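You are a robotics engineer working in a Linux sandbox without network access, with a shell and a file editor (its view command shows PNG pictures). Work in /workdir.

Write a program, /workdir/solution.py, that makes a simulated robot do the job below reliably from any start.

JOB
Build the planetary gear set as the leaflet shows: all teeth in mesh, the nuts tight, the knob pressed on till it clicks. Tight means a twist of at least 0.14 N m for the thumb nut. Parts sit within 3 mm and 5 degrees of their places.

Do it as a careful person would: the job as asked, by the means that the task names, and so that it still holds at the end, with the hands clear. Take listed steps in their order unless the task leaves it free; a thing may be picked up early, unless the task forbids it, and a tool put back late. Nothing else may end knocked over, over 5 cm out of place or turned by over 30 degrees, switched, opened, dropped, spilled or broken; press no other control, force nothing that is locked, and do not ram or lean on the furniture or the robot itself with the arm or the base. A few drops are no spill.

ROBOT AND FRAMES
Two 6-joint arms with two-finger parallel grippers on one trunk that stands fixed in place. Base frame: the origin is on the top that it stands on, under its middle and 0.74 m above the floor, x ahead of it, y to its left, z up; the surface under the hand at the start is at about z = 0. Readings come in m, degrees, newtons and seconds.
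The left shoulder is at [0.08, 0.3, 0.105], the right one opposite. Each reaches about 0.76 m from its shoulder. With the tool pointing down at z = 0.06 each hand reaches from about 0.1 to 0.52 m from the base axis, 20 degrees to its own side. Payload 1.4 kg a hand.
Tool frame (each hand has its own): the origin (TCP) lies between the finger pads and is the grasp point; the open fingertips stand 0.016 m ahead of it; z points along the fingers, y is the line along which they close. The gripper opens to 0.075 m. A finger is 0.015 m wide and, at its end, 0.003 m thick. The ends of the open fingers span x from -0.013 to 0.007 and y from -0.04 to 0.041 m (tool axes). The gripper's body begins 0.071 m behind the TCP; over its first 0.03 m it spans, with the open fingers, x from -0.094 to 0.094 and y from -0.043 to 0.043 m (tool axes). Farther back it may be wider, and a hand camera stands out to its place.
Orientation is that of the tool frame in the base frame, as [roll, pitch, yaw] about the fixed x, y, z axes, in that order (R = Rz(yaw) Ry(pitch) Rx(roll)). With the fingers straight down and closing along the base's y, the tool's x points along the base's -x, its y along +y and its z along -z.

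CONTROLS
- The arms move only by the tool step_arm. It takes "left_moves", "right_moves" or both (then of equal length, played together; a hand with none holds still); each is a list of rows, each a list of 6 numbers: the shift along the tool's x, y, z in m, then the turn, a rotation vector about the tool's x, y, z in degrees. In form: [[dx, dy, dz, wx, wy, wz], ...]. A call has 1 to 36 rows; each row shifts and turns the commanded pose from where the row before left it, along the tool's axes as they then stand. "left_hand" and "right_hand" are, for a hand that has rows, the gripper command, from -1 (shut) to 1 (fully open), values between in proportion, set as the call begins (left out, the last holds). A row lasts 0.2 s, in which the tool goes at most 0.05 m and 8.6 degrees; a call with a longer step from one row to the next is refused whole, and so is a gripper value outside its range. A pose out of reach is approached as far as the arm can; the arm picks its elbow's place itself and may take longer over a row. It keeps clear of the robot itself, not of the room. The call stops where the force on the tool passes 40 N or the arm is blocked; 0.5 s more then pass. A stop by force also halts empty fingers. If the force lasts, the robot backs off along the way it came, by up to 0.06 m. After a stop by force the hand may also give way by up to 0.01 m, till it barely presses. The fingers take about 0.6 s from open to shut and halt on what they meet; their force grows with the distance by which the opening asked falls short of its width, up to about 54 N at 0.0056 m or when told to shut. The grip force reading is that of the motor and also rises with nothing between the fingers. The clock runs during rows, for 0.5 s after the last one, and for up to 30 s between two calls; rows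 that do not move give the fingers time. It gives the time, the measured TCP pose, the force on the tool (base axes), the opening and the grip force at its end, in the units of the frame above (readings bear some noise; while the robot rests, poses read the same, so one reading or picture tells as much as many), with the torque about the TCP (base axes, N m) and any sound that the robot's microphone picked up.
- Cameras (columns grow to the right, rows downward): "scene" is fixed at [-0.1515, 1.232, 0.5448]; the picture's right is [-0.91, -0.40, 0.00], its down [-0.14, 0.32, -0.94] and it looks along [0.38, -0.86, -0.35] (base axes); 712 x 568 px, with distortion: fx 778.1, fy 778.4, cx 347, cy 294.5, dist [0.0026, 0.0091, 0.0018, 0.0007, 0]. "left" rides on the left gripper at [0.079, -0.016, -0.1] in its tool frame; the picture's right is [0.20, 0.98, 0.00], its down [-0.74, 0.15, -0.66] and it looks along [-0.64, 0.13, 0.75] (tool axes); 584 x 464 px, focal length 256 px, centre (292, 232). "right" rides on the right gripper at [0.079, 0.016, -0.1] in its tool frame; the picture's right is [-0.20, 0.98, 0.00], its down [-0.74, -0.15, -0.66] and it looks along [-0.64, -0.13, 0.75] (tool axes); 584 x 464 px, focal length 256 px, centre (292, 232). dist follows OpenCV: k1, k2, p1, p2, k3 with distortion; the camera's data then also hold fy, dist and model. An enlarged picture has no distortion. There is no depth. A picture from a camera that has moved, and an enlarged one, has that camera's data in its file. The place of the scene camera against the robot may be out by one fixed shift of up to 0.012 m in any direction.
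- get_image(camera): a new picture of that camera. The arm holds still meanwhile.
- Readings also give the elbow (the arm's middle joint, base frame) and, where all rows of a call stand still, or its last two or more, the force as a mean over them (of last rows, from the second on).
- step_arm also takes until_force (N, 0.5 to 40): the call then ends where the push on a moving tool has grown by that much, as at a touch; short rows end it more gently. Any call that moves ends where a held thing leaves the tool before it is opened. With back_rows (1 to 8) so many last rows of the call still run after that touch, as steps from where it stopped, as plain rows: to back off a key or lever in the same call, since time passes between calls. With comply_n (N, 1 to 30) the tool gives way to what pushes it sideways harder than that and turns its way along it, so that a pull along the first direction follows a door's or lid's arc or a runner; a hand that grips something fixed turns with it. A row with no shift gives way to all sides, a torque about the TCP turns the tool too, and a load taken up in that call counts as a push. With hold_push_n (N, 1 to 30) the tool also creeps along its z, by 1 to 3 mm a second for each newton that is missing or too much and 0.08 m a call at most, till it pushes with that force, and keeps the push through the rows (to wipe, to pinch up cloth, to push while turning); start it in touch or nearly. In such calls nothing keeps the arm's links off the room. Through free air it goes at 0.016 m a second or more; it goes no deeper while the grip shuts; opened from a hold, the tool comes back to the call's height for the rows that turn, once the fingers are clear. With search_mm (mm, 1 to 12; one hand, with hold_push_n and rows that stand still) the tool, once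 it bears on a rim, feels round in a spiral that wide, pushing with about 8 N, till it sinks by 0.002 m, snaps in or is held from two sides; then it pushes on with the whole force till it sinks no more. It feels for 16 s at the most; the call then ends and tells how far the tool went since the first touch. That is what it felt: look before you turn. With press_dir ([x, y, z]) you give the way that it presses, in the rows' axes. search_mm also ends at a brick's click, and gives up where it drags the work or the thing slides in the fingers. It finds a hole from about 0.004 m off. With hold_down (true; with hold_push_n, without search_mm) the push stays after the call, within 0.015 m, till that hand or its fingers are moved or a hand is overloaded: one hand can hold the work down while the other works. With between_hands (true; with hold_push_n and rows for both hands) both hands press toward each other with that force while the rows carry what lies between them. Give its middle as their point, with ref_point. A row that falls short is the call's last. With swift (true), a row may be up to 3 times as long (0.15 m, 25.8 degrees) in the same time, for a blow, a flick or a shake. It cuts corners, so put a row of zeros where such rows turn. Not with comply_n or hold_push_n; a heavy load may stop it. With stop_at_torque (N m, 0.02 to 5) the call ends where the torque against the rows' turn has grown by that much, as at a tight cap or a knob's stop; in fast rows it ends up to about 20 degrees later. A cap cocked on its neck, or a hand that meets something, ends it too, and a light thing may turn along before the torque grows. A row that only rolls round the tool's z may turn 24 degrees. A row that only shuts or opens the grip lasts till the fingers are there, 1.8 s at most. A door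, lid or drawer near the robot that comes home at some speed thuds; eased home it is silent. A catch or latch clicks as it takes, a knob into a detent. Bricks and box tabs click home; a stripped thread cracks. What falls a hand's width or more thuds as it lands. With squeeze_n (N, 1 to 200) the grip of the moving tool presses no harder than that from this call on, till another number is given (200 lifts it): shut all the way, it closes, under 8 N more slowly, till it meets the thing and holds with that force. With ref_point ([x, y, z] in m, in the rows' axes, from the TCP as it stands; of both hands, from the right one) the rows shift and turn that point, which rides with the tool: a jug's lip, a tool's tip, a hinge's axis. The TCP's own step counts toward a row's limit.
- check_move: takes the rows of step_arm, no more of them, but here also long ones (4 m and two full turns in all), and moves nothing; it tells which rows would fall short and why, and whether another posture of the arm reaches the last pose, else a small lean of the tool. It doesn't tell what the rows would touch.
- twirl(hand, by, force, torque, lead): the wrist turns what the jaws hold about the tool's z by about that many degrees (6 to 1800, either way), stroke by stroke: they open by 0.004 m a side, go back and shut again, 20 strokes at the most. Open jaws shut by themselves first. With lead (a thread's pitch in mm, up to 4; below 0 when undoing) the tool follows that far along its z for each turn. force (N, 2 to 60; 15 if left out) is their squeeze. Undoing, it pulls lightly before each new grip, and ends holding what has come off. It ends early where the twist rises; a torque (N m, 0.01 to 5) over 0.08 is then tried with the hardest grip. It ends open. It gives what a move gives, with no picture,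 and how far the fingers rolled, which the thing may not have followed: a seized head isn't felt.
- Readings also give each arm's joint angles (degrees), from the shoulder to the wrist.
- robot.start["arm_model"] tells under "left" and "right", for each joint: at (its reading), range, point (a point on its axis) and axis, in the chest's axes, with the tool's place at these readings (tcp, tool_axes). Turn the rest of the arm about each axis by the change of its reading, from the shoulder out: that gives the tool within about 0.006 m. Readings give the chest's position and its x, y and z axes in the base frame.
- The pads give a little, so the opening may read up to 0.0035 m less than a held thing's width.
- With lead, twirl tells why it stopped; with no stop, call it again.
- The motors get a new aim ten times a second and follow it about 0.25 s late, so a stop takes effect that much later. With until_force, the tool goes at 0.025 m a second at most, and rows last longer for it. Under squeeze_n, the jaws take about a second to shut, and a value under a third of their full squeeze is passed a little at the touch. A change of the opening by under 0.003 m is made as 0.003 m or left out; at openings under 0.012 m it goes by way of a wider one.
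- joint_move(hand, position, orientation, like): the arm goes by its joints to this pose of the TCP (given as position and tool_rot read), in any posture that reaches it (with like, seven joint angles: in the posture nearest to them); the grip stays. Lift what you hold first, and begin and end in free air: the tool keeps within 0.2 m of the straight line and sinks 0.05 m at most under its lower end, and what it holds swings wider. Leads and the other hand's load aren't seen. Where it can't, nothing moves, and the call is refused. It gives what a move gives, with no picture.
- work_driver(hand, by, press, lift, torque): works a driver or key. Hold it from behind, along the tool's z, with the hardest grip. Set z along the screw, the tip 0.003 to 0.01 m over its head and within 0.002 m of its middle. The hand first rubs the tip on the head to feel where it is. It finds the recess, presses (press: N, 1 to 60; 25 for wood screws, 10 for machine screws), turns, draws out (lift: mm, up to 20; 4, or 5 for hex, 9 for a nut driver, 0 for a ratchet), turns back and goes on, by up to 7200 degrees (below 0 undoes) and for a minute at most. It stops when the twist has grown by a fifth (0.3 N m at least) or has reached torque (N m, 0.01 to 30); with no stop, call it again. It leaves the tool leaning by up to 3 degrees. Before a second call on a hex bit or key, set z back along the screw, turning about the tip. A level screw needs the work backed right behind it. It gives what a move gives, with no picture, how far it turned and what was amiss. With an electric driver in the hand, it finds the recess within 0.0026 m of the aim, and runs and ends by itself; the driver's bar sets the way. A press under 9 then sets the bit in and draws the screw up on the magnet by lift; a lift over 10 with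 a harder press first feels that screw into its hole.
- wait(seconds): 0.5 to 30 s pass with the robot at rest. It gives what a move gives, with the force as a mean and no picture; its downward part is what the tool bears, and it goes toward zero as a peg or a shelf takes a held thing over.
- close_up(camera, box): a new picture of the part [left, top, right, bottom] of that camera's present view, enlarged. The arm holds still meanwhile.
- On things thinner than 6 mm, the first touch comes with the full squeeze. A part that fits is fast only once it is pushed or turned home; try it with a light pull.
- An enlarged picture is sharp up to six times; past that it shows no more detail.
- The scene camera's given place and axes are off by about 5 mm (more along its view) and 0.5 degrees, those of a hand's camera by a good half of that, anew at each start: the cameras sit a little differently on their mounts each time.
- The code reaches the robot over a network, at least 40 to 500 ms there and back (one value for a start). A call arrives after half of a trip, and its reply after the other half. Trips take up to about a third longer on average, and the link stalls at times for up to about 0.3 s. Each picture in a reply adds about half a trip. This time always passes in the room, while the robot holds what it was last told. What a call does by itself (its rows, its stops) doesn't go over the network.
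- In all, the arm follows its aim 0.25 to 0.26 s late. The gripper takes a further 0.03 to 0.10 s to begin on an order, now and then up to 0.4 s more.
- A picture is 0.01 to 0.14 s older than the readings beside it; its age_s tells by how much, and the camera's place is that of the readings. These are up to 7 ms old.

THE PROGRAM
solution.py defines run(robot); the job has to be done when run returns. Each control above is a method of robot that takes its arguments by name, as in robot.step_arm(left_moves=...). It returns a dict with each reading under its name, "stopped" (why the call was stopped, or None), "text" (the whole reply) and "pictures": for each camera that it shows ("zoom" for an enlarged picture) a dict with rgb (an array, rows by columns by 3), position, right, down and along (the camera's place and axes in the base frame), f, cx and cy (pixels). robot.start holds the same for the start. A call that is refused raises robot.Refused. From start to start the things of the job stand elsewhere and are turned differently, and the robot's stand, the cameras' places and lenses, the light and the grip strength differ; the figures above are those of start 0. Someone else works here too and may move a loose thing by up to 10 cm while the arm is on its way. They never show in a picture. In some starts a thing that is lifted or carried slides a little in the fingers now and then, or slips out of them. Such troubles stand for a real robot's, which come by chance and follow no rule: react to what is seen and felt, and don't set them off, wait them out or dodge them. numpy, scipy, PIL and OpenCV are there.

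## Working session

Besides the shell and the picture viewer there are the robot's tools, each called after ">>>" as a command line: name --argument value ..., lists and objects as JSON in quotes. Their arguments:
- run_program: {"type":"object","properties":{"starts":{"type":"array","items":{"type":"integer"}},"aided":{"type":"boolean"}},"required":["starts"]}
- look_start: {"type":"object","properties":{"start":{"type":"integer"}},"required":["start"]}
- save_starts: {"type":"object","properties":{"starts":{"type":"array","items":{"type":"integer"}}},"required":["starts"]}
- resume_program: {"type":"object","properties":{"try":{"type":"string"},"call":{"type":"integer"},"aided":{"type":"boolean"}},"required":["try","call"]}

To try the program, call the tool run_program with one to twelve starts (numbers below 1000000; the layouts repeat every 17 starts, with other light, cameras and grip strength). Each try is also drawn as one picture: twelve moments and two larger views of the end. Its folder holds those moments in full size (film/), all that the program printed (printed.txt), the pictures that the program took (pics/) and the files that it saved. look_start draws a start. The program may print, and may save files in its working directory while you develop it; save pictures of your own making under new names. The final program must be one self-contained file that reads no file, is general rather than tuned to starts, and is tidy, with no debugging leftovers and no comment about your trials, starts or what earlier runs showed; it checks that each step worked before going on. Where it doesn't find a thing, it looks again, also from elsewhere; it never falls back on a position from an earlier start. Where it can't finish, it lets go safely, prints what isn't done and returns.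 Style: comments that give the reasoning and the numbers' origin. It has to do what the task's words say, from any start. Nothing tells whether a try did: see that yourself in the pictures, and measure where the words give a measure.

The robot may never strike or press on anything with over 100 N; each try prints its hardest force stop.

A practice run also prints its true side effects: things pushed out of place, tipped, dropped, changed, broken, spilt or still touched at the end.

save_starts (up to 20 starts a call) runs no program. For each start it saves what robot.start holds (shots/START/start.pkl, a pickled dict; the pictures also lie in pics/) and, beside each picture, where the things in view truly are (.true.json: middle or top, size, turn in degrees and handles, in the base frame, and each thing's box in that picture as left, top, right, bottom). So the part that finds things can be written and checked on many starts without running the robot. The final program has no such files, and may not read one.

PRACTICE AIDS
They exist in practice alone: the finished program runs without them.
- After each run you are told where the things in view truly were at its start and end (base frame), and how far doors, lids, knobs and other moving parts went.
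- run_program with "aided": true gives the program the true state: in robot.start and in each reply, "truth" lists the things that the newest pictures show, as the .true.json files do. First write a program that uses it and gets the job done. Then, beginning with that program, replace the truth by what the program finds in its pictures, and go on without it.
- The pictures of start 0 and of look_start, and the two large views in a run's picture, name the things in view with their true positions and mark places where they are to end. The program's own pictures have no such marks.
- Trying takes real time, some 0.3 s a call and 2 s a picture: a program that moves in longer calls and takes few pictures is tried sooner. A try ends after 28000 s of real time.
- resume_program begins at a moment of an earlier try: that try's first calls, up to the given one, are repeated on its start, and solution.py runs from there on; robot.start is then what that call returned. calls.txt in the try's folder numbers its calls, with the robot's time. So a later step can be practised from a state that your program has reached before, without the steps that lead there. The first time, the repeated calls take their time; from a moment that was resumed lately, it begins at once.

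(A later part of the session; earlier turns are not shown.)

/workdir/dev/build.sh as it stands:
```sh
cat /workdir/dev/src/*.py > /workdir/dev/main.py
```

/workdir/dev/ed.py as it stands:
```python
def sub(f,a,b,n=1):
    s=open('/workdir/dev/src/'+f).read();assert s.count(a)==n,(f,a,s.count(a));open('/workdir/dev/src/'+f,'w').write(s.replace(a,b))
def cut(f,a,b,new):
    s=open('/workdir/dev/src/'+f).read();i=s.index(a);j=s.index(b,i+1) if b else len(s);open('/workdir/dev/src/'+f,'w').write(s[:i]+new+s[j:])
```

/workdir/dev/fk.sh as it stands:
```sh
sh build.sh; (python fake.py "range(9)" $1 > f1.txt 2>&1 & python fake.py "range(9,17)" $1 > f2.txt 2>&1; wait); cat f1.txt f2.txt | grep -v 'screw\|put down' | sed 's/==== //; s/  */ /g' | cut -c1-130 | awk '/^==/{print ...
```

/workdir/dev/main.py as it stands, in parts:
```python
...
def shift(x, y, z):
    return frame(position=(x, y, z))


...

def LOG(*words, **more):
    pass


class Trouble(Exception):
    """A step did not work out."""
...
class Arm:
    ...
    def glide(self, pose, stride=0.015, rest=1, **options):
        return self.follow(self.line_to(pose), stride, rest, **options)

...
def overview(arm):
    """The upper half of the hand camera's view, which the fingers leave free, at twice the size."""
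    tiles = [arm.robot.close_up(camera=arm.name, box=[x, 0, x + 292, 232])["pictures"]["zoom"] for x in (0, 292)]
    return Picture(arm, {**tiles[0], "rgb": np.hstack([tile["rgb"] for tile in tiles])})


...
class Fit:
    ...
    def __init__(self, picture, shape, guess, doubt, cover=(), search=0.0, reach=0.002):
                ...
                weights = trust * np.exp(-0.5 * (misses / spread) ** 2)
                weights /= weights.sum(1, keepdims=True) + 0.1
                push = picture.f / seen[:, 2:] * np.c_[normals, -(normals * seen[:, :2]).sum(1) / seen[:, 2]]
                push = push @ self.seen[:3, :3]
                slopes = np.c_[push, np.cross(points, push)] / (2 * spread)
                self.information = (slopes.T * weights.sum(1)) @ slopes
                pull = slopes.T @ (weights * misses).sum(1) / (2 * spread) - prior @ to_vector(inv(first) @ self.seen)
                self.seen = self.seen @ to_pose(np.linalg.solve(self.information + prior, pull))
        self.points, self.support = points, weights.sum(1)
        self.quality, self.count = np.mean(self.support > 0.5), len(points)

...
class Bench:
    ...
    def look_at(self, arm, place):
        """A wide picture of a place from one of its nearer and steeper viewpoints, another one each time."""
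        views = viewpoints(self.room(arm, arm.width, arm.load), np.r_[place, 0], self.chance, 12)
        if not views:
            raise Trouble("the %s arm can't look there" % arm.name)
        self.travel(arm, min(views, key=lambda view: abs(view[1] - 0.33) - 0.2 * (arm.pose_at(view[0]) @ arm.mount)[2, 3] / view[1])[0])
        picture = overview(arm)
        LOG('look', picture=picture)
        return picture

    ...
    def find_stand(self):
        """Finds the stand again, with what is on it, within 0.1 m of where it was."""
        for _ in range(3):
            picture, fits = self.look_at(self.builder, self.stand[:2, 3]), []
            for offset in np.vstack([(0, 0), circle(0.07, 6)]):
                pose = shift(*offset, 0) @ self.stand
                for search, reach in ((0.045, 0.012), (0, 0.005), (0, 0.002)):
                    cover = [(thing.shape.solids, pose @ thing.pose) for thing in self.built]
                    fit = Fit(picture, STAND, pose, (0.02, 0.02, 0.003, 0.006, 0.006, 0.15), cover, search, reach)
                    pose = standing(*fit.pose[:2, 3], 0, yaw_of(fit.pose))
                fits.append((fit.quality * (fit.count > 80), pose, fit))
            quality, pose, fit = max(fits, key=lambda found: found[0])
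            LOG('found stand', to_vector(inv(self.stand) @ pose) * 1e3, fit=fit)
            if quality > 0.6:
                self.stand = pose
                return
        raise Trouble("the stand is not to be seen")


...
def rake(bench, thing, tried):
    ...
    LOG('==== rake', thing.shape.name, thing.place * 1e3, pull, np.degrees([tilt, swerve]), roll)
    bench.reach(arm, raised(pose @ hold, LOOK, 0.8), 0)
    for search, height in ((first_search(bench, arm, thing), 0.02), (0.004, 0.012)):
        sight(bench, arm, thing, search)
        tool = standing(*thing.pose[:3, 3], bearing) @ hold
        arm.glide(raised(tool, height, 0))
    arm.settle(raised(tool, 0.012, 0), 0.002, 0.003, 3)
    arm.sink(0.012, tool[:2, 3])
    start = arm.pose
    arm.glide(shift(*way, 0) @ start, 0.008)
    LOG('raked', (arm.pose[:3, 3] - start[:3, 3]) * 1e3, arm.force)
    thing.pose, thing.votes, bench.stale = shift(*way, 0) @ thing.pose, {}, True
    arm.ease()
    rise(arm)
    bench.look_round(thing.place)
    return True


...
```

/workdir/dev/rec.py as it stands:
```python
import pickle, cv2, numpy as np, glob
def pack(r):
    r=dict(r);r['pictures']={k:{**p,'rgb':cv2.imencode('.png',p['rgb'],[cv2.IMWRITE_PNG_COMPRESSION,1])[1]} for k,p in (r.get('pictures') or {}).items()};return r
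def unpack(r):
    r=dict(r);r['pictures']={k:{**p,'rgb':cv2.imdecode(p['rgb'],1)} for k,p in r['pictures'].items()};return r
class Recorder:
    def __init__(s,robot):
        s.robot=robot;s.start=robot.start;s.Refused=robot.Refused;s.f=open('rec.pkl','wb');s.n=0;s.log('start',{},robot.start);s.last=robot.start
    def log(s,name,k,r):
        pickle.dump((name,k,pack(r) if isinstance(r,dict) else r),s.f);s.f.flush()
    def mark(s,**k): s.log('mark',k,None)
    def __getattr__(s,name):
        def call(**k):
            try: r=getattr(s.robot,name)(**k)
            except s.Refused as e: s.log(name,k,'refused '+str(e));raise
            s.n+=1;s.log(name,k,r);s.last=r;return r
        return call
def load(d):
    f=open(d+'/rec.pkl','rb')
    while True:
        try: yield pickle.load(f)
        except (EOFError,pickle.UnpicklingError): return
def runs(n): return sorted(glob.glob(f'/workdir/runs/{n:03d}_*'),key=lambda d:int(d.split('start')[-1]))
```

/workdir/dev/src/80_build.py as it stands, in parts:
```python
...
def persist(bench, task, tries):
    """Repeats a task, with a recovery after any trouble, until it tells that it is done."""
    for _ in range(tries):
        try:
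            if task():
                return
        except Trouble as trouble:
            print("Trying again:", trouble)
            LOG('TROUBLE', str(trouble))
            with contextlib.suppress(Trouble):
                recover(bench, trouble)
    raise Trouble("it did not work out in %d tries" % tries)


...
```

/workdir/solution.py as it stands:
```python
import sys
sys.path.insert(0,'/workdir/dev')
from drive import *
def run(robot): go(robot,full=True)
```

```bash
cd /workdir/dev; cat fake.py | cut -c1-220
```

```text
"""Kinematic dry run of the planner on the saved layouts (no vision, no contact)."""
import sys,pickle,time,types,traceback
import numpy as np
import main
from main import *
from rec import load,unpack
LAY=pickle.load(open('layouts.pkl','rb'))
START=unpack(next(load('/workdir/runs/019_start7'))[2])
class Robot:
    start=START;Refused=type('Refused',(Exception,),{})
def dry(s,verbose=False,jitter=0):
    L=LAY[s];b=Bench(Robot());stats=dict(calls=0,rows=0);events=[];rng=np.random.default_rng(jitter)
    def LOG(*w,**k):
        if str(w[0]).startswith('====') or w[0]=='TROUBLE': events.append(' '.join(np.array2string(x.round()) if isinstance(x,np.ndarray) else '%.2f'%x if isinstance(x,float) else str(x) for x in w))
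    main.LOG=LOG
    def step(self,rows,opening=None,expected=None,**o):
        stats['calls']+=1;stats['rows']+=len(rows);p=forward(self.side,self.q)
        for r in rows:
            p=p@to_pose(np.r_[r[:3],rad(r[3:])]);q=inverse(self.side,p);assert q is not None
        self.q=q;self.force=np.zeros(3);self.torque=np.zeros(3)
        if opening is not None:
            self.width=opening
            if opening==0:
                near=[t for t in b.loose+[Thing(t.shape,b.stand@t.pose) for t in b.built if t.shape is NUT] if norm(t.place-self.pose[:2,3])<t.shape.radius+.005 and abs(self.pose[2,3]-t.pose[2,3]-GRIPS[t.shape].height)<.
                if near and not state['rake']: self.width=GRIPS[near[0].shape].width-.002
        if expected=='torque':
            state['nut']+=1
            return state['nut']%4==0
        if expected=='force': self.heard='snap'
        return False
    state=dict(nut=0,rake=False)
    Arm.step=step
    def permits(self,path):
        stats['checks']=stats.get('checks',0)+1;room=Room(self,[],[(TRUNK,np.eye(4))],.038);return all(room.gap(q)>.008 and room.foot.distance(act(self.pose_at(q),room.bulk),1)>-.003 for q in path)
    Arm.permits=permits
    def sink(self,d): self.glide(shift(0,0,-min(d,.012 if d in(.03,) else d))@self.pose)
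    Arm.sink=sink
    main.sight=lambda *a:None;main.inspect=lambda *a:None;main.twist=lambda *a:True
    def see(bench,arm,shape,pose,margin=0):
        if shape is NUT and state['nut']%4==3: pose=standing(*pose[:2,3],NUT_SEAT)
        return types.SimpleNamespace(quality=1,pose=pose,count=1)
    main.see_on_stand=see
    Bench.view_stand=lambda self,arm:self.stand
    main.overview=lambda arm:None;main.wood_tint=lambda p:None
    def notice(self,pics):
        self.table.layers=L['table'].copy()
        for t in originals:
            if not any(norm(t-u.place)<.01 for u in self.loose):
                m=norm(self.table.points[...,:2]-t,axis=2)<.08
                self.table.layers[m,1]=self.table.layers[m,0]
        for t in self.loose: t.votes={t.shape:1}
    Bench.notice=notice
    def survey(self):
        self.stand,self.leaflet=L['stand'],L['leaflet'];self.table.layers=L['table'].copy()
        for n,p in L['things']:
            if jitter: p=shift(*rng.uniform(-.005,.005,2),0)@p@turn(2,rng.uniform(0,TAU))
            t=Thing([x for x in KIT if x.name==n][0],p);t.votes={t.shape:1};self.loose.append(t);originals.append(t.place.copy())
        self.arms.sort(key=lambda arm: norm(arm.base - self.stand[:2, 3]))
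        for a in self.arms:
            a.q=PARKED.copy()
            if jitter: a.offset=rng.normal(0,rad(1.5),6)
    if not hasattr(Room,'route0'): Room.route0=Room.route
    def route(self,goal):
        r=Room.route0(self,goal)
        if r is None: events.append('NO ROUTE %s -> %s gaps %.0f %.0f heights %.0f %.0f'%(np.degrees(self.arm.q).round(),np.degrees(goal).round(),self.gap(self.arm.q)*1e3,self.gap(goal)*1e3,self.height(self.arm.q)*1e3,se
        return r
    Room.route=route
    originals=[];survey(b);t0=time.time();res='OK'
    import io,contextlib
    with contextlib.redirect_stdout(io.StringIO()):
      try:
        st=STEPS[0];gather(b)
        for st in STEPS: build(b,*st)
        withdraw(b)
      except Trouble as e: res='FAILED at %s: %s'%(st[0].name,e)
      except Exception: res=traceback.format_exc()[-200:].replace("\n"," ")
    print('==',s,b.builder.name,'r %.2f'%norm(b.builder.base-b.stand[:2,3]),res,stats,'%.0fs'%(time.time()-t0),flush=True)
    for i,e in enumerate(events):
        plain=e.startswith('==== pick') and not (i+1<len(events) and events[i+1].startswith('==== put'))
        if verbose or not plain: print('    ',e)
if __name__=='__main__':
    for s in (eval(sys.argv[1])): dry(s,'-v' in sys.argv,int(sys.argv[2]) if len(sys.argv)>2 and sys.argv[2].isdigit() else 0)
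```

```bash
cd /workdir/dev; sed -i 's/def sink(self,d): /def sink(self,d,place): /' fake.py; timeout 570 sh fk.sh | cut -c1-300
```

```text
== 0 left r 0.34 OK {'calls': 294, 'rows': 2187, 'checks': 6} 35s :: pick ring gear right [ 366. -306.] r 0.31 tilt 40.00;
== 1 right r 0.40 OK {'calls': 326, 'rows': 2327, 'checks': 18} 32s :: pick long spacer right [ 685. -431.] r 0.64 tilt 45.00; rake ring gear [ 823. -399.] 0.10 [55. 25.] 1; rake ring gear [ 728. -429.] 0.10 [45. 25.] 1;
== 2 right r 0.39 OK {'calls': 350, 'rows': 2371, 'checks': 22} 29s :: pick ring gear right [ 615. -499.] r 0.59 tilt 25.00; hoe thumb nut [ 749. -629.] 0.14 [10. 8.]; pick thumb nut right [ 621. -594.] r 0.63 tilt 40.00; pick knob right [ 132. -351.] r 0.09 tilt 0.00;
== 3 right r 0.31 OK {'calls': 265, 'rows': 2020, 'checks': 16} 25s ::
== 4 right r 0.29 OK {'calls': 292, 'rows': 2185, 'checks': 28} 32s :: pick ring gear right [ 703. -347.] r 0.64 tilt 40.00;
== 5 right r 0.36 OK {'calls': 353, 'rows': 2516, 'checks': 11} 39s :: rake ring gear [ 770. -479.] 0.10 [45. 0.] 1; pick ring gear right [ 673. -455.] r 0.63 tilt 40.00; rake carrier [ 643. -630.] 0.10 [45. 0.] 1; pick thumb nut right [ 713. -354.] r 0.66 tilt 45.00;
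== 6 right r 0.32 OK {'calls': 292, 'rows': 2116, 'checks': 20} 33s :: pick ring gear right [ 652. -437.] r 0.61 tilt 40.00;
== 7 left r 0.33 OK {'calls': 293, 'rows': 2184, 'checks': 22} 32s :: pick ring gear right [ 408. -209.] r 0.36 tilt 0.00;
== 8 right r 0.35 OK {'calls': 292, 'rows': 2113, 'checks': 13} 31s :: pick ring gear right [ 712. -446.] r 0.67 tilt 45.00;
== 9 right r 0.17 OK {'calls': 328, 'rows': 2480, 'checks': 204} 33s :: rake ring gear [ 749. -456.] 0.10 [45. 25.] 1; pick ring gear right [ 651. -477.] r 0.62 tilt 40.00; pick carrier right [ 568. -553.] r 0.57 tilt 40.00;
== 10 right r 0.29 OK {'calls': 319, 'rows': 2294, 'checks': 23} 30s :: pick ring gear right [ 663. -426.] r 0.62 tilt 40.00; pick long spacer right [ 616. -542.] r 0.61 tilt 40.00;
== 11 left r 0.28 OK {'calls': 292, 'rows': 2138, 'checks': 123} 29s :: pick thumb nut left [152. 289.] r 0.09 tilt 15.00;
== 12 right r 0.37 OK {'calls': 310, 'rows': 2378, 'checks': 19} 28s :: rake ring gear [ 744. -402.] 0.10 [45. 0.] 1; rake carrier [ 680. -574.] 0.10 [45. 0.] 1; pick carrier right [ 589. -534.] r 0.58 tilt 40.00;
== 13 right r 0.39 OK {'calls': 427, 'rows': 2998, 'checks': 5} 49s :: pick knob right [334. -27.] r 0.39 tilt 0.00; pick bearing right [432. 36.] r 0.50 tilt 40.00; rake ring gear [ 807. -389.] 0.06 [50. 0.] -1; rake ring gear [ 747. -382.] 0.10 [ 45. -25.] 1; pick ring gear right [ 662. -329.] r 0
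== 14 left r 0.32 OK {'calls': 321, 'rows': 2375, 'checks': 17} 40s :: pick ring gear right [ 519. -239.] r 0.46 tilt 0.00; pick thumb nut right [ 276. -303.] r 0.22 tilt 0.00;
== 15 right r 0.29 OK {'calls': 293, 'rows': 2161, 'checks': 15} 34s :: pick ring gear right [ 649. -422.] r 0.60 tilt 25.00;
== 16 left r 0.34 OK {'calls': 294, 'rows': 2193, 'checks': 17} 44s :: pick ring gear right [ 520. -254.] r 0.46 tilt 40.00;
```

```bash
cd /workdir/dev; ls src; head -c 300 src/10_math.py; cat > final.py <<'E'
"""Makes the final, self-contained program from the development sources."""
import re,sys
t=open('/workdir/dev/main.py').read()
t=t.replace('def LOG(*words, **more):\n    pass\n\n\n','')
t=''.join(l for l in t.splitlines(True) if not l.strip().startswith('LOG('))
for a,b in [('fits.append((fit.quality * (fit.count > 80), pose, fit))','fits.append((fit.quality * (fit.count > 80), pose))'),
            ('quality, pose, fit = max(fits,','quality, pose = max(fits,'),
            ('        picture = overview(arm)\n        return picture\n','        return overview(arm)\n'),
            ('    start = arm.pose\n    arm.glide(shift(*way, 0) @ start, 0.008)','    arm.glide(shift(*way, 0) @ arm.pose, 0.008)'),
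            ('        self.points, self.support = points, weights.sum(1)\n        self.quality, self.count = np.mean(self.support > 0.5), len(points)','        self.quality, self.count = np.mean(weights.sum(1) > 0.5), len(points)')]:
    assert t.count(a)==1,a
    t=t.replace(a,b)
t=re.sub(r'\n{4,}','\n\n\n',t)
assert 'LOG' not in t
open(sys.argv[1],'w').write(t)
E
python final.py /tmp/final.py; wc /tmp/final.py; python -m pyflakes /tmp/final.py; python -m pycodestyle --max-line-length=140 /tmp/final.py | head; awk 'length>130' /tmp/final.py | wc -l;  awk 'length>140' /tmp/final.py
```

```text
10_math.py
20_arm.py
30_shapes.py
40_vision.py
45_blobs.py
50_bench.py
55_calib.py
60_world.py
70_handle.py
80_build.py
import contextlib
import itertools

import cv2
import numpy as np
from scipy.optimize import least_squares
from scipy.spatial import ConvexHull
from scipy.spatial.transform import Rotation

# ---------------------------------------------------------------- poses (4 x 4 matrices)

rad, norm = np.radi  2062  12566 101105 /tmp/final.py
13
python3.13: No module named pyflakes
python3.13: No module named pycodestyle
```

```bash
cd /workdir/dev; cat > lint.py <<'E'
import ast,sys,re,builtins
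src=open(sys.argv[1]).read();T=ast.parse(src)
loads=lambda n:{x.id for x in ast.walk(n) if isinstance(x,ast.Name) and isinstance(x.ctx,ast.Load)}
stores=lambda n:{x.id for x in ast.walk(n) if isinstance(x,ast.Name) and isinstance(x.ctx,ast.Store)}
attrs={x.attr for x in ast.walk(T) if isinstance(x,ast.Attribute) and isinstance(x.ctx,ast.Load)}
allloads=loads(T);defined=stores(T)|{x.name for x in ast.walk(T) if isinstance(x,(ast.FunctionDef,ast.ClassDef,ast.ExceptHandler))}|{x.arg for x in ast.walk(T) if isinstance(x,ast.arg)}|{(x.asname or x.name) for x in ast.walk(T) if isinstance(x,ast.alias)}
print('undefined',allloads-defined-set(dir(builtins)))
for f in ast.walk(T):
    if isinstance(f,ast.FunctionDef):
        u=(stores(f)|{a.arg for a in f.args.args})-loads(f)-{'_','self'}
        if u: print('unused in',f.name,u)
        if f.name not in allloads|attrs and not f.name.startswith('__'): print('never called',f.name)
for n in T.body:
    if isinstance(n,ast.Assign):
        for s in stores(n)-allloads: print('unused global',s)
print('attrs only stored',{x.attr for x in ast.walk(T) if isinstance(x,ast.Attribute) and isinstance(x.ctx,ast.Store)}-attrs)
E
python lint.py /tmp/final.py; grep -n -i "start [0-9]\|trial\|earlier run\|layout" /tmp/final.py
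```

```text
undefined set()
attrs only stored set()
858:        trials = [(patch, shape, shape) for shape in shapes]
861:            trials.append((patch | self.pale & near, LONG, LONG))
863:                trials.append((patch, LONG_TOP, LONG))
864:        found = [(*match, shape) for mask, model, shape in trials for lean in rad([0] + FALLS.get(model, []) * falls)
```

```bash
cd /workdir/dev; cat > src/00_head.py <<'E'
"""Builds the planetary gear set on its stand, in the leaflet's order.

1. Both hand cameras sweep the table. Colour and outline tell where the stand, the parts and the leaflet are.
2. Views of the stand calibrate both arms. The arm nearer to the stand builds; the other one only hands parts over.
3. Each part is looked at closely, picked up, measured in the fingers, led down to its seat and seen to sit there.
   Parts that are too far out, hemmed in or fallen over are first moved to where they can be taken.
4. Each nut is turned till the wrist feels it tight, and the knob is pressed till it clicks.

Lengths are in metres and angles in radians, unless a comment says otherwise.
"""

E
cat > e2.py <<'E'
from ed import *
import re
p='/workdir/dev/src/45_blobs.py';t=open(p).read();t=re.sub(r'\btrials\b','models',t);open(p,'w').write(t)
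sub('80_build.py','''    except Trouble as trouble:
        print("Not done''','''    except Exception as trouble:  # whatever went wrong, the hands are to end empty and clear
        print("Not done''')
E
python e2.py; sh build.sh; python final.py /workdir/solution.py; python lint.py /workdir/solution.py; cd /workdir; python -c "import solution; print(solution.run)"; rm -rf __pycache__; du -sh runs; df -h /workdir | tail -1
```

```text
undefined set()
attrs only stored set()
<function run at 0x7f75eb4b4400>
25G	runs
/dev/vda        252G   27G   56G  33% /
```

>>> run_program --starts '[86,87,89,90,91,93,94,96,97,98,99,101]' --aided false

```text
start 86: the program ran to its end; ended at 1955 s after 1138 calls; force stops 0; side effects: none; picture: runs/034_start86/film.png
truly, at the start (base frame, m): gear stand middle [0.463, -0.307, 0.038], turned -46.0 degrees; short spacer middle [0.284, 0.039, 0.004], turned 84.0 degrees; sealed bearing middle [0.221, -0.179, 0.004], turned 16.0 degrees; planet gear middle [0.285, -0.241, 0.011], turned -33.0 degrees; sun gear middle [0.298, -0.126, 0.019], turned 164.0 degrees; long spacer middle [0.439, -0.12, 0.013], turned 83.0 degrees; short spacer middle [0.159, -0.271, 0.004], turned -176.0 degrees; sealed bearing middle [0.385, -0.078, 0.004], turned 89.0 degrees; ring gear middle [0.823, -0.399, 0.009], turned -176.0 degrees; planet gear middle [0.366, 0.089, 0.011], turned -140.0 degrees; long spacer middle [0.377, -0.387, 0.013], turned 61.0 degrees; short spacer middle [0.361, -0.253, 0.004], turned -8.0 degrees; sealed bearing middle [0.38, -0.157, 0.004], turned 13.0 degrees; planet gear middle [0.099, -0.134, 0.011], turned -143.0 degrees; long spacer middle [0.685, -0.431, 0.013], turned 170.0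 degrees; carrier plate middle [0.287, -0.495, 0.004], turned 143.0 degrees
truly, at the end (base frame, m): gear stand middle [0.461, -0.308, 0.038], turned -46.0 degrees; planet gear middle [0.427, -0.298, 0.033], turned -47.0 degrees; sun gear middle [0.461, -0.308, 0.041], turned 43.0 degrees; long spacer middle [0.47, -0.343, 0.042], turned -177.0 degrees; ring gear middle [0.462, -0.308, 0.031], turned 171.0 degrees; planet gear middle [0.47, -0.342, 0.033], turned 160.0 degrees; long spacer middle [0.488, -0.283, 0.042], turned 71.0 degrees; planet gear middle [0.488, -0.283, 0.033], turned -125.0 degrees; long spacer middle [0.427, -0.297, 0.042], turned -180.0 degrees; carrier plate middle [0.452, -0.306, 0.059], turned 73.0 degrees; thumb nut middle [0.487, -0.283, 0.071], turned -157.0 degrees; thumb nut middle [0.47, -0.343, 0.071], turned 159.0 degrees; thumb nut middle [0.427, -0.298, 0.071], turned -131.0 degrees; hand knob middle [0.461, -0.308, 0.073], turned 88.0 degrees; leaflet middle [-0.167, 0.575, 0.133], turned -45.0 degrees; leaflet middle [0.121, 0.864, 0.133], turned 135.0 degrees
Trying again: the short spacer has to be taken another way
Trying again: the planet gear is not as it was seen
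The gear set is built: nuts tight, knob clicked on.

start 87: the program ran to its end; ended at 2000 s after 1358 calls; force stops 0; side effects: none; picture: runs/034_start87/film.png
truly, at the start (base frame, m): gear stand middle [0.446, -0.383, 0.038], turned -48.0 degrees; short spacer middle [0.331, -0.106, 0.004], turned -27.0 degrees; sealed bearing middle [0.356, -0.507, 0.004], turned -44.0 degrees; planet gear middle [0.12, -0.207, 0.011], turned 122.0 degrees; sun gear middle [0.211, -0.212, 0.019], turned -54.0 degrees; long spacer middle [0.273, -0.46, 0.013], turned -59.0 degrees; short spacer middle [0.377, -0.287, 0.004], turned -77.0 degrees; sealed bearing middle [0.193, -0.123, 0.004], turned -26.0 degrees; ring gear middle [0.615, -0.499, 0.009], turned -44.0 degrees; planet gear middle [0.302, 0.019, 0.011], turned -84.0 degrees; long spacer middle [0.319, -0.438, 0.013], turned 14.0 degrees; short spacer middle [0.558, -0.293, 0.004], turned -21.0 degrees; sealed bearing middle [0.466, -0.212, 0.004], turned -83.0 degrees; planet gear middle [0.304, -0.299, 0.011], turned 65.0 degrees; long spacer middle [0.452, -0.545, 0.013], turned 131.0 degrees; carrier plate middle [0.522, -0.678, 0.004], turned 150.0 degrees
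truly, at the end (base frame, m): gear stand middle [0.446, -0.383, 0.038], turned -48.0 degrees; planet gear middle [0.454, -0.418, 0.033], turned -170.0 degrees; sun gear middle [0.446, -0.383, 0.041], turned -38.0 degrees; long spacer middle [0.473, -0.359, 0.042], turned -35.0 degrees; ring gear middle [0.448, -0.382, 0.031], turned 29.0 degrees; planet gear middle [0.412, -0.371, 0.033], turned -148.0 degrees; long spacer middle [0.412, -0.371, 0.042], turned 24.0 degrees; planet gear middle [0.473, -0.359, 0.033], turned 61.0 degrees; long spacer middle [0.453, -0.418, 0.042], turned 142.0 degrees; carrier plate middle [0.452, -0.377, 0.059], turned -48.0 degrees; thumb nut middle [0.473, -0.359, 0.071], turned 57.0 degrees; thumb nut middle [0.453, -0.418, 0.071], turned 137.0 degrees; thumb nut middle [0.412, -0.372, 0.071], turned -59.0 degrees; hand knob middle [0.446, -0.383, 0.073], turned -169.0 degrees; leaflet middle [0.121, 0.793, 0.133], turned 135.0 degrees; leaflet middle [-0.167, 0.505, 0.133], turned -45.0 degrees
Trying again: the ring gear slipped out
Trying again: the planet gear slipped out
Trying again: the carrier lies badly in the fingers
The gear set is built: nuts tight, knob clicked on.

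start 89: the program ran to its end; ended at 1560 s after 1025 calls; force stops 1, the hardest at 40 N; side effects: none; picture: runs/034_start89/film.png
truly, at the start (base frame, m): gear stand middle [0.324, -0.179, 0.038], turned -45.0 degrees; short spacer middle [0.23, -0.345, 0.004], turned -161.0 degrees; sealed bearing middle [0.448, -0.065, 0.004], turned 166.0 degrees; planet gear middle [0.16, 0.064, 0.011], turned 100.0 degrees; sun gear middle [0.061, 0.057, 0.019], turned 10.0 degrees; long spacer middle [0.347, 0.017, 0.013], turned -146.0 degrees; short spacer middle [0.155, -0.131, 0.004], turned -97.0 degrees; sealed bearing middle [0.285, -0.047, 0.004], turned -125.0 degrees; ring gear middle [0.703, -0.347, 0.009], turned 22.0 degrees; planet gear middle [0.068, -0.087, 0.011], turned -30.0 degrees; long spacer middle [0.162, -0.028, 0.013], turned -157.0 degrees; short spacer middle [0.239, 0.177, 0.004], turned -124.0 degrees; sealed bearing middle [0.001, -0.118, 0.004], turned -59.0 degrees; planet gear middle [0.142, 0.226, 0.011], turned 171.0 degrees; long spacer middle [0.268, -0.362, 0.013], turned -178.0 degrees; carrier plate middle [0.47, -0.376, 0.004], turned -114.0 degrees
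truly, at the end (base frame, m): gear stand middle [0.323, -0.178, 0.038], turned -44.0 degrees; planet gear middle [0.289, -0.169, 0.033], turned 51.0 degrees; sun gear middle [0.323, -0.178, 0.041], turned -17.0 degrees; long spacer middle [0.334, -0.213, 0.042], turned -86.0 degrees; ring gear middle [0.324, -0.177, 0.031], turned 114.0 degrees; planet gear middle [0.349, -0.152, 0.033], turned -77.0 degrees; long spacer middle [0.289, -0.169, 0.042], turned 161.0 degrees; planet gear middle [0.333, -0.212, 0.033], turned 52.0 degrees; long spacer middle [0.348, -0.151, 0.042], turned -131.0 degrees; carrier plate middle [0.325, -0.187, 0.059], turned -164.0 degrees; thumb nut middle [0.333, -0.212, 0.071], turned -144.0 degrees; thumb nut middle [0.289, -0.169, 0.071], turned 116.0 degrees; thumb nut middle [0.348, -0.152, 0.071], turned 21.0 degrees; hand knob middle [0.323, -0.178, 0.073], turned -164.0 degrees
Trying again: stopped in row 2 (right hand): the force on the tool passed its limit at 40 N (the readings are from after the stop); the commanded pose is now the measured one
The gear set is built: nuts tight, knob clicked on.

start 90: the program ran to its end; ended at 1793 s after 1144 calls; force stops 0; side effects: none; picture: runs/034_start90/film.png
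truly, at the start (base frame, m): gear stand middle [0.416, -0.268, 0.038], turned -43.0 degrees; short spacer middle [0.484, -0.142, 0.004], turned 146.0 degrees; sealed bearing middle [0.28, -0.15, 0.004], turned 178.0 degrees; planet gear middle [0.133, -0.207, 0.011], turned -112.0 degrees; long spacer middle [0.557, -0.305, 0.013], turned 70.0 degrees; short spacer middle [0.314, -0.077, 0.004], turned -154.0 degrees; sealed bearing middle [0.245, -0.189, 0.004], turned 91.0 degrees; ring gear middle [0.77, -0.479, 0.009], turned 31.0 degrees; planet gear middle [0.321, -0.435, 0.011], turned -2.0 degrees; long spacer middle [0.514, -0.164, 0.013], turned 7.0 degrees; short spacer middle [0.203, -0.325, 0.004], turned -1.0 degrees; sealed bearing middle [0.583, -0.268, 0.004], turned -163.0 degrees; planet gear middle [0.38, -0.11, 0.011], turned 131.0 degrees; long spacer middle [0.387, -0.405, 0.013], turned 150.0 degrees; carrier plate middle [0.643, -0.63, 0.004], turned 88.0 degrees; thumb nut middle [0.713, -0.354, 0.007], turned 166.0 degrees
truly, at the end (base frame, m): gear stand middle [0.417, -0.265, 0.038], turned -45.0 degrees; planet gear middle [0.426, -0.299, 0.033], turned -111.0 degrees; sun gear middle [0.416, -0.265, 0.041], turned 29.0 degrees; long spacer middle [0.426, -0.3, 0.042], turned 35.0 degrees; ring gear middle [0.418, -0.266, 0.031], turned 6.0 degrees; planet gear middle [0.443, -0.24, 0.033], turned 15.0 degrees; long spacer middle [0.382, -0.256, 0.042], turned -10.0 degrees; planet gear middle [0.382, -0.256, 0.033], turned 120.0 degrees; long spacer middle [0.442, -0.24, 0.042], turned 180.0 degrees; carrier plate middle [0.408, -0.262, 0.059], turned 75.0 degrees; thumb nut middle [0.426, -0.3, 0.071], turned 170.0 degrees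; thumb nut middle [0.382, -0.256, 0.071], turned 81.0 degrees; thumb nut middle [0.442, -0.24, 0.071], turned 80.0 degrees; hand knob middle [0.416, -0.265, 0.073], turned 120.0 degrees; leaflet middle [-0.167, 0.575, 0.133], turned -45.0 degrees; leaflet middle [0.121, 0.864, 0.133], turned 135.0 degrees
Trying again: the right arm can't look there
Trying again: the planet gear is not as it was seen
Trying again: the planet gear is not as it was seen
Trying again: the planet gear is not as it was seen
Trying again: the planet gear has to be taken another way
The gear set is built: nuts tight, knob clicked on.

start 91: the program ran to its end; ended at 1737 s after 1131 calls; force stops 0; side effects: none; picture: runs/034_start91/film.png
truly, at the start (base frame, m): gear stand middle [0.38, -0.3, 0.038], turned -42.0 degrees; short spacer middle [0.292, -0.197, 0.004], turned 113.0 degrees; sealed bearing middle [0.16, 0.055, 0.004], turned 36.0 degrees; planet gear middle [0.237, -0.084, 0.011], turned -41.0 degrees; sun gear middle [0.22, 0.028, 0.019], turned -48.0 degrees; long spacer middle [0.457, -0.455, 0.013], turned -26.0 degrees; short spacer middle [0.471, -0.407, 0.004], turned -36.0 degrees; sealed bearing middle [0.119, -0.061, 0.004], turned 167.0 degrees; ring gear middle [0.652, -0.437, 0.009], turned -144.0 degrees; planet gear middle [0.217, -0.165, 0.011], turned 30.0 degrees; long spacer middle [0.332, -0.45, 0.013], turned 172.0 degrees; short spacer middle [0.539, -0.397, 0.004], turned -66.0 degrees; sealed bearing middle [0.253, -0.348, 0.004], turned -70.0 degrees; planet gear middle [0.134, -0.368, 0.011], turned 20.0 degrees; long spacer middle [0.451, -0.159, 0.013], turned -155.0 degrees; carrier plate middle [0.416, -0.576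, 0.004], turned -178.0 degrees
truly, at the end (base frame, m): gear stand middle [0.38, -0.3, 0.038], turned -42.0 degrees; planet gear middle [0.345, -0.292, 0.033], turned -91.0 degrees; sun gear middle [0.38, -0.3, 0.041], turned -66.0 degrees; long spacer middle [0.391, -0.334, 0.042], turned 81.0 degrees; ring gear middle [0.38, -0.299, 0.031], turned 15.0 degrees; planet gear middle [0.404, -0.274, 0.033], turned -12.0 degrees; long spacer middle [0.405, -0.273, 0.042], turned -155.0 degrees; planet gear middle [0.391, -0.334, 0.033], turned 38.0 degrees; long spacer middle [0.345, -0.292, 0.042], turned -107.0 degrees; carrier plate middle [0.386, -0.293, 0.059], turned -42.0 degrees; thumb nut middle [0.391, -0.334, 0.071], turned -152.0 degrees; thumb nut middle [0.404, -0.273, 0.071], turned 58.0 degrees; thumb nut middle [0.345, -0.293, 0.071], turned 82.0 degrees; hand knob middle [0.38, -0.3, 0.073], turned 109.0 degrees; leaflet middle [0.05, 0.864, 0.133], turned 135.0 degrees; leaflet middle [-0.238, 0.575, 0.133], turned -45.0 degrees
Trying again: the planet gear has to be taken another way
Trying again: the planet gear is not as it was seen
Trying again: the planet gear has to be taken another way
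The gear set is built: nuts tight, knob clicked on.

start 93: the program ran to its end; ended at 1580 s after 1024 calls; force stops 0; side effects: none; picture: runs/034_start93/film.png
truly, at the start (base frame, m): gear stand middle [0.398, -0.385, 0.038], turned 34.0 degrees; short spacer middle [0.388, -0.192, 0.004], turned 48.0 degrees; sealed bearing middle [0.225, -0.163, 0.004], turned 139.0 degrees; planet gear middle [0.175, -0.341, 0.011], turned 54.0 degrees; sun gear middle [0.071, -0.149, 0.019], turned -156.0 degrees; long spacer middle [0.48, -0.151, 0.013], turned -32.0 degrees; short spacer middle [0.264, -0.291, 0.004], turned -87.0 degrees; sealed bearing middle [0.52, -0.26, 0.004], turned 44.0 degrees; ring gear middle [0.712, -0.446, 0.009], turned -41.0 degrees; planet gear middle [0.469, -0.225, 0.011], turned -48.0 degrees; long spacer middle [0.31, -0.245, 0.013], turned -32.0 degrees; short spacer middle [0.537, -0.424, 0.004], turned 8.0 degrees; sealed bearing middle [0.341, -0.174, 0.004], turned 132.0 degrees; planet gear middle [0.416, -0.125, 0.011], turned -3.0 degrees; long spacer middle [0.479, -0.512, 0.013], turned -9.0 degrees; carrier plate middle [0.533, -0.611, 0.004], turned -99.0 degrees
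truly, at the end (base frame, m): gear stand middle [0.398, -0.385, 0.038], turned 33.0 degrees; planet gear middle [0.378, -0.355, 0.033], turned 89.0 degrees; sun gear middle [0.398, -0.385, 0.041], turned 118.0 degrees; long spacer middle [0.382, -0.417, 0.042], turned 17.0 degrees; ring gear middle [0.398, -0.384, 0.031], turned 16.0 degrees; planet gear middle [0.434, -0.382, 0.033], turned -88.0 degrees; planet gear middle [0.382, -0.417, 0.033], turned -66.0 degrees; long spacer middle [0.434, -0.383, 0.042], turned -112.0 degrees; carrier plate middle [0.407, -0.385, 0.059], turned -86.0 degrees; thumb nut middle [0.378, -0.355, 0.071], turned -52.0 degrees; thumb nut middle [0.434, -0.383, 0.071], turned 4.0 degrees; thumb nut middle [0.382, -0.417, 0.071], turned -156.0 degrees; hand knob middle [0.398, -0.385, 0.073], turned 4.0 degrees; leaflet middle [-0.167, 0.575, 0.133], turned -45.0 degrees; leaflet middle [0.121, 0.864, 0.133], turned 135.0 degrees
Trying again: the thumb nut does not go on
The gear set is built: nuts tight, knob clicked on.

start 94: the program ran to its end; ended at 428 s after 428 calls; force stops 0; side effects: none; picture: runs/034_start94/film.png
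truly, at the start (base frame, m): gear stand middle [0.187, -0.414, 0.038], turned 66.0 degrees; short spacer middle [0.267, -0.528, 0.004], turned -11.0 degrees; sealed bearing middle [0.436, -0.293, 0.004], turned 124.0 degrees; planet gear middle [0.035, -0.144, 0.011], turned -71.0 degrees; sun gear middle [0.376, -0.16, 0.019], turned -76.0 degrees; long spacer middle [0.357, -0.43, 0.013], turned -160.0 degrees; sealed bearing middle [0.433, -0.391, 0.004], turned 61.0 degrees; ring gear middle [0.749, -0.456, 0.009], turned 20.0 degrees; planet gear middle [0.313, -0.306, 0.011], turned 152.0 degrees; long spacer middle [0.469, -0.451, 0.013], turned -91.0 degrees; short spacer middle [0.358, -0.227, 0.004], turned -17.0 degrees; sealed bearing middle [0.215, -0.027, 0.004], turned -90.0 degrees; planet gear middle [0.213, -0.134, 0.011], turned -166.0 degrees; long spacer middle [0.461, -0.534, 0.013], turned -90.0 degrees; carrier plate middle [0.568, -0.553, 0.004], turned -107.0 degrees; thumb nut middle [0.577, -0.425, 0.007], turned -6.0 degrees
truly, at the end (base frame, m): gear stand middle [0.187, -0.414, 0.038], turned 66.0 degrees; short spacer middle [0.217, -0.392, 0.018], turned -8.0 degrees; sealed bearing middle [0.191, -0.449, 0.026], turned 171.0 degrees; planet gear middle [0.06, -0.142, 0.011], turned -84.0 degrees; sun gear middle [0.376, -0.16, 0.019], turned -76.0 degrees; long spacer middle [0.357, -0.43, 0.013], turned -160.0 degrees; sealed bearing middle [0.217, -0.393, 0.026], turned 94.0 degrees; ring gear middle [0.749, -0.456, 0.009], turned 20.0 degrees; planet gear middle [0.313, -0.306, 0.011], turned 152.0 degrees; long spacer middle [0.469, -0.451, 0.013], turned -91.0 degrees; short spacer middle [0.191, -0.449, 0.018],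 turned -74.0 degrees; sealed bearing middle [0.155, -0.399, 0.026], turned 62.0 degrees; planet gear middle [0.213, -0.134, 0.011], turned -166.0 degrees; long spacer middle [0.461, -0.534, 0.013], turned -90.0 degrees; carrier plate middle [0.568, -0.553, 0.004], turned -107.0 degrees; thumb nut middle [0.577, -0.425, 0.007], turned -6.0 degrees
Trying again: the planet gear slipped out
Trying again: the right arm can't look there
Trying again: the right arm can't look there
Trying again: the right arm can't look there
Trying again: the right arm can't look there
Trying again: the right arm can't look there
Trying again: the right arm can't look there
Trying again: the right arm can't look there
Trying again: the right arm can't look there
Trying again: the right arm can't look there
Trying again: the right arm can't look there
Trying again: the right arm can't look there
Trying again: the right arm can't look there
Trying again: the right arm can't look there
Trying again: the right arm can't look there
Trying again: the right arm can't look there
Trying again: the right arm can't look there
Trying again: the right arm can't look there
Trying again: the right arm can't look there
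Trying again: the right arm can't look there
Not done: planet gear, sun gear, ring gear, long spacer, carrier, thumb nut, knob (it did not work out in 20 tries).

start 96: the program ran to its end; ended at 1519 s after 1008 calls; force stops 0; side effects: none; picture: runs/034_start96/film.png
truly, at the start (base frame, m): gear stand middle [0.31, 0.164, 0.038], turned -97.0 degrees; short spacer middle [0.429, 0.22, 0.004], turned 124.0 degrees; sealed bearing middle [0.407, 0.279, 0.004], turned -174.0 degrees; planet gear middle [0.458, 0.528, 0.011], turned 19.0 degrees; sun gear middle [0.34, 0.515, 0.019], turned -22.0 degrees; long spacer middle [0.182, 0.172, 0.013], turned -161.0 degrees; short spacer middle [0.445, 0.078, 0.004], turned -42.0 degrees; sealed bearing middle [0.365, 0.434, 0.004], turned -56.0 degrees; ring gear middle [0.39, -0.171, 0.009], turned 170.0 degrees; planet gear middle [0.403, 0.348, 0.011], turned -108.0 degrees; long spacer middle [0.265, -0.132, 0.013], turned -51.0 degrees; short spacer middle [0.449, 0.162, 0.004], turned -167.0 degrees; sealed bearing middle [0.262, 0.387, 0.004], turned 108.0 degrees; planet gear middle [0.243, 0.322, 0.011], turned 96.0 degrees; long spacer middle [0.11, 0.098, 0.013], turned -127.0 degrees; carrier plate middle [0.124, -0.126, 0.004], turned 7.0 degrees
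truly, at the end (base frame, m): gear stand middle [0.31, 0.164, 0.038], turned -97.0 degrees; short spacer middle [0.346, 0.16, 0.018], turned 148.0 degrees; sealed bearing middle [0.289, 0.135, 0.025], turned 147.0 degrees; planet gear middle [0.289, 0.135, 0.033], turned -124.0 degrees; sun gear middle [0.31, 0.164, 0.041], turned -74.0 degrees; short spacer middle [0.289, 0.135, 0.018], turned 29.0 degrees; sealed bearing middle [0.296, 0.197, 0.025], turned -38.0 degrees; ring gear middle [0.31, 0.165, 0.031], turned 168.0 degrees; planet gear middle [0.296, 0.198, 0.033], turned -152.0 degrees; long spacer middle [0.289, 0.135, 0.042], turned -11.0 degrees; short spacer middle [0.296, 0.197, 0.018], turned -66.0 degrees; long spacer middle [0.295, 0.197, 0.042], turned -70.0 degrees; carrier plate middle [0.306, 0.173, 0.059], turned 23.0 degrees; thumb nut middle [0.345, 0.16, 0.071], turned 173.0 degrees; thumb nut middle [0.288, 0.135, 0.071], turned -62.0 degrees; thumb nut middle [0.295, 0.197, 0.071], turned 153.0 degrees
Trying again: the thumb nut has to be taken another way
The gear set is built: nuts tight, knob clicked on.

start 97: the program ran to its end; ended at 1805 s after 1062 calls; force stops 0; side effects: none; picture: runs/034_start97/film.png
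truly, at the start (base frame, m): gear stand middle [0.431, -0.287, 0.038], turned -40.0 degrees; short spacer middle [0.373, -0.388, 0.004], turned -138.0 degrees; sealed bearing middle [0.254, -0.201, 0.004], turned -87.0 degrees; planet gear middle [0.227, -0.01, 0.011], turned -131.0 degrees; sun gear middle [0.394, -0.133, 0.019], turned -60.0 degrees; long spacer middle [0.505, -0.553, 0.013], turned -154.0 degrees; short spacer middle [0.463, -0.065, 0.004], turned 79.0 degrees; sealed bearing middle [0.035, -0.11, 0.004], turned 30.0 degrees; ring gear middle [0.744, -0.402, 0.009], turned -105.0 degrees; planet gear middle [0.278, -0.066, 0.011], turned 159.0 degrees; long spacer middle [0.236, -0.293, 0.013], turned -84.0 degrees; short spacer middle [0.17, -0.282, 0.004], turned 101.0 degrees; sealed bearing middle [0.185, 0.024, 0.004], turned -141.0 degrees; planet gear middle [0.102, 0.059, 0.011], turned 30.0 degrees; long spacer middle [0.406, -0.417, 0.013], turned 113.0 degrees; carrier plate middle [0.68, -0.574, 0.004], turned -129.0 degrees
truly, at the end (base frame, m): gear stand middle [0.431, -0.285, 0.038], turned -41.0 degrees; planet gear middle [0.396, -0.278, 0.033], turned 165.0 degrees; sun gear middle [0.431, -0.284, 0.041], turned -22.0 degrees; long spacer middle [0.443, -0.319, 0.042], turned -137.0 degrees; ring gear middle [0.432, -0.286, 0.031], turned -88.0 degrees; planet gear middle [0.455, -0.258, 0.033], turned 86.0 degrees; long spacer middle [0.455, -0.258, 0.042], turned -98.0 degrees; planet gear middle [0.443, -0.319, 0.033], turned -41.0 degrees; long spacer middle [0.396, -0.278, 0.042], turned 130.0 degrees; carrier plate middle [0.434, -0.293, 0.059], turned -161.0 degrees; thumb nut middle [0.396, -0.278, 0.071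], turned 1.0 degrees; thumb nut middle [0.455, -0.257, 0.071], turned -135.0 degrees; thumb nut middle [0.443, -0.319, 0.071], turned -145.0 degrees; hand knob middle [0.431, -0.284, 0.073], turned 19.0 degrees; leaflet middle [-0.202, 0.611, 0.133], turned -45.0 degrees
Trying again: the bearing is not as it was seen
The gear set is built: nuts tight, knob clicked on.

start 98: the program ran to its end; ended at 1849 s after 1233 calls; force stops 0; side effects: none; picture: runs/034_start98/film.png
truly, at the start (base frame, m): gear stand middle [0.447, -0.326, 0.038], turned -50.0 degrees; short spacer middle [0.379, -0.528, 0.004], turned 0.0 degrees; sealed bearing middle [0.542, -0.211, 0.004], turned 96.0 degrees; planet gear middle [0.462, -0.1, 0.011], turned 95.0 degrees; sun gear middle [0.185, -0.05, 0.019], turned -37.0 degrees; long spacer middle [0.494, -0.151, 0.013], turned 149.0 degrees; short spacer middle [0.25, -0.369, 0.004], turned -92.0 degrees; sealed bearing middle [0.354, -0.194, 0.004], turned -4.0 degrees; ring gear middle [0.807, -0.389, 0.009], turned 109.0 degrees; planet gear middle [0.273, -0.433, 0.011], turned -107.0 degrees; long spacer middle [0.498, -0.435, 0.013], turned -166.0 degrees; short spacer middle [0.532, -0.408, 0.004], turned 45.0 degrees; sealed bearing middle [0.432, 0.036, 0.004], turned 25.0 degrees; planet gear middle [0.219, -0.237, 0.011], turned 8.0 degrees; long spacer middle [0.595, -0.22, 0.013], turned -150.0 degrees; carrier plate middle [0.663, -0.581, 0.004], turned 176.0 degrees
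truly, at the end (base frame, m): gear stand middle [0.447, -0.326, 0.038], turned -50.0 degrees; planet gear middle [0.454, -0.361, 0.033], turned 66.0 degrees; sun gear middle [0.447, -0.326, 0.041], turned -84.0 degrees; long spacer middle [0.474, -0.302, 0.042], turned 133.0 degrees; ring gear middle [0.448, -0.325, 0.031], turned 58.0 degrees; planet gear middle [0.414, -0.313, 0.033], turned -91.0 degrees; long spacer middle [0.413, -0.313, 0.042], turned -153.0 degrees; planet gear middle [0.474, -0.303, 0.033], turned 13.0 degrees; long spacer middle [0.453, -0.361, 0.042], turned -167.0 degrees; carrier plate middle [0.448, -0.334, 0.059], turned -170.0 degrees; thumb nut middle [0.474, -0.302, 0.071], turned -139.0 degrees; thumb nut middle [0.453, -0.361, 0.071], turned -19.0 degrees; thumb nut middle [0.413, -0.313, 0.071], turned 41.0 degrees; hand knob middle [0.447, -0.326, 0.073], turned -80.0 degrees; leaflet middle [-0.167, 0.575, 0.133], turned -45.0 degrees; leaflet middle [0.121, 0.864, 0.133], turned 135.0 degrees
The gear set is built: nuts tight, knob clicked on.

start 99: the program ran to its end; ended at 1612 s after 1000 calls; force stops 0; side effects: none; picture: runs/034_start99/film.png
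truly, at the start (base frame, m): gear stand middle [0.293, 0.074, 0.038], turned -94.0 degrees; short spacer middle [0.354, 0.219, 0.004], turned -156.0 degrees; sealed bearing middle [0.319, 0.268, 0.004], turned 165.0 degrees; planet gear middle [0.22, 0.423, 0.011], turned -59.0 degrees; sun gear middle [0.46, 0.299, 0.019], turned 42.0 degrees; long spacer middle [0.165, 0.155, 0.013], turned -122.0 degrees; sealed bearing middle [0.204, 0.186, 0.004], turned -179.0 degrees; ring gear middle [0.519, -0.239, 0.009], turned -13.0 degrees; planet gear middle [0.173, 0.28, 0.011], turned 110.0 degrees; long spacer middle [0.477, -0.045, 0.013], turned 85.0 degrees; short spacer middle [0.431, 0.099, 0.004], turned 146.0 degrees; sealed bearing middle [0.414, 0.031, 0.004], turned -114.0 degrees; planet gear middle [0.44, 0.159, 0.011], turned 134.0 degrees; long spacer middle [0.411, -0.136, 0.013], turned -125.0 degrees; carrier plate middle [0.185, -0.223, 0.004], turned 112.0 degrees; thumb nut middle [0.414, -0.022, 0.007], turned -149.0 degrees
truly, at the end (base frame, m): gear stand middle [0.293, 0.074, 0.038], turned -94.0 degrees; short spacer middle [0.329, 0.071, 0.018], turned -176.0 degrees; sealed bearing middle [0.278, 0.106, 0.025], turned -68.0 degrees; planet gear middle [0.278, 0.106, 0.033], turned -126.0 degrees; sun gear middle [0.293, 0.074, 0.041], turned -32.0 degrees; long spacer middle [0.329, 0.071, 0.042], turned -99.0 degrees; ring gear middle [0.293, 0.075, 0.031], turned -1.0 degrees; planet gear middle [0.329, 0.072, 0.033], turned 56.0 degrees; long spacer middle [0.278, 0.106, 0.042], turned 94.0 degrees; short spacer middle [0.274, 0.044, 0.018], turned -155.0 degrees; planet gear middle [0.273, 0.044, 0.033], turned 53.0 degrees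; long spacer middle [0.273, 0.044, 0.042], turned -118.0 degrees; carrier plate middle [0.288, 0.067, 0.059], turned 146.0 degrees; thumb nut middle [0.278, 0.106, 0.071], turned 176.0 degrees; thumb nut middle [0.273, 0.044, 0.071], turned 1.0 degrees; thumb nut middle [0.329, 0.071, 0.071], turned 176.0 degrees
Trying again: the ring gear has to be taken another way
The gear set is built: nuts tight, knob clicked on.

start 101: the program ran to its end; ended at 1449 s after 906 calls; force stops 0; side effects: none; picture: runs/034_start101/film.png
truly, at the start (base frame, m): gear stand middle [0.301, 0.058, 0.038], turned -92.0 degrees; short spacer middle [0.395, 0.181, 0.004], turned -153.0 degrees; sealed bearing middle [0.334, -0.063, 0.004], turned 50.0 degrees; planet gear middle [0.253, 0.365, 0.011], turned 57.0 degrees; sun gear middle [0.475, 0.407, 0.019], turned 38.0 degrees; long spacer middle [0.167, 0.166, 0.013], turned 92.0 degrees; short spacer middle [0.472, -0.056, 0.004], turned -159.0 degrees; sealed bearing middle [0.307, 0.18, 0.004], turned 63.0 degrees; ring gear middle [0.52, -0.254, 0.009], turned 27.0 degrees; long spacer middle [0.439, -0.014, 0.013], turned -154.0 degrees; short spacer middle [0.148, 0.214, 0.004], turned 166.0 degrees; sealed bearing middle [0.232, 0.452, 0.004], turned 173.0 degrees; planet gear middle [0.361, 0.404, 0.011], turned -79.0 degrees; long spacer middle [0.345, 0.251, 0.013], turned 161.0 degrees; carrier plate middle [0.278, -0.227, 0.004], turned -101.0 degrees; hand knob middle [0.422, 0.287, 0.021], turned 36.0 degrees
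truly, at the end (base frame, m): gear stand middle [0.3, 0.058, 0.038], turned -92.0 degrees; short spacer middle [0.284, 0.09, 0.018], turned -130.0 degrees; planet gear middle [0.284, 0.089, 0.033], turned 3.0 degrees; sun gear middle [0.3, 0.058, 0.041], turned -66.0 degrees; long spacer middle [0.336, 0.056, 0.042], turned 45.0 degrees; ring gear middle [0.302, 0.058, 0.031], turned 20.0 degrees; planet gear middle [0.337, 0.056, 0.033], turned 108.0 degrees; long spacer middle [0.281, 0.027, 0.042], turned -157.0 degrees; planet gear middle [0.282, 0.027, 0.033], turned -147.0 degrees; long spacer middle [0.284, 0.089, 0.042], turned 131.0 degrees; carrier plate middle [0.31, 0.057, 0.059], turned -92.0 degrees; thumb nut middle [0.336, 0.057, 0.071], turned -52.0 degrees; thumb nut middle [0.281, 0.027, 0.071], turned -142.0 degrees; thumb nut middle [0.283, 0.089, 0.071], turned 33.0 degrees; hand knob middle [0.3, 0.058, 0.073], turned 44.0 degrees
The gear set is built: nuts tight, knob clicked on.
```

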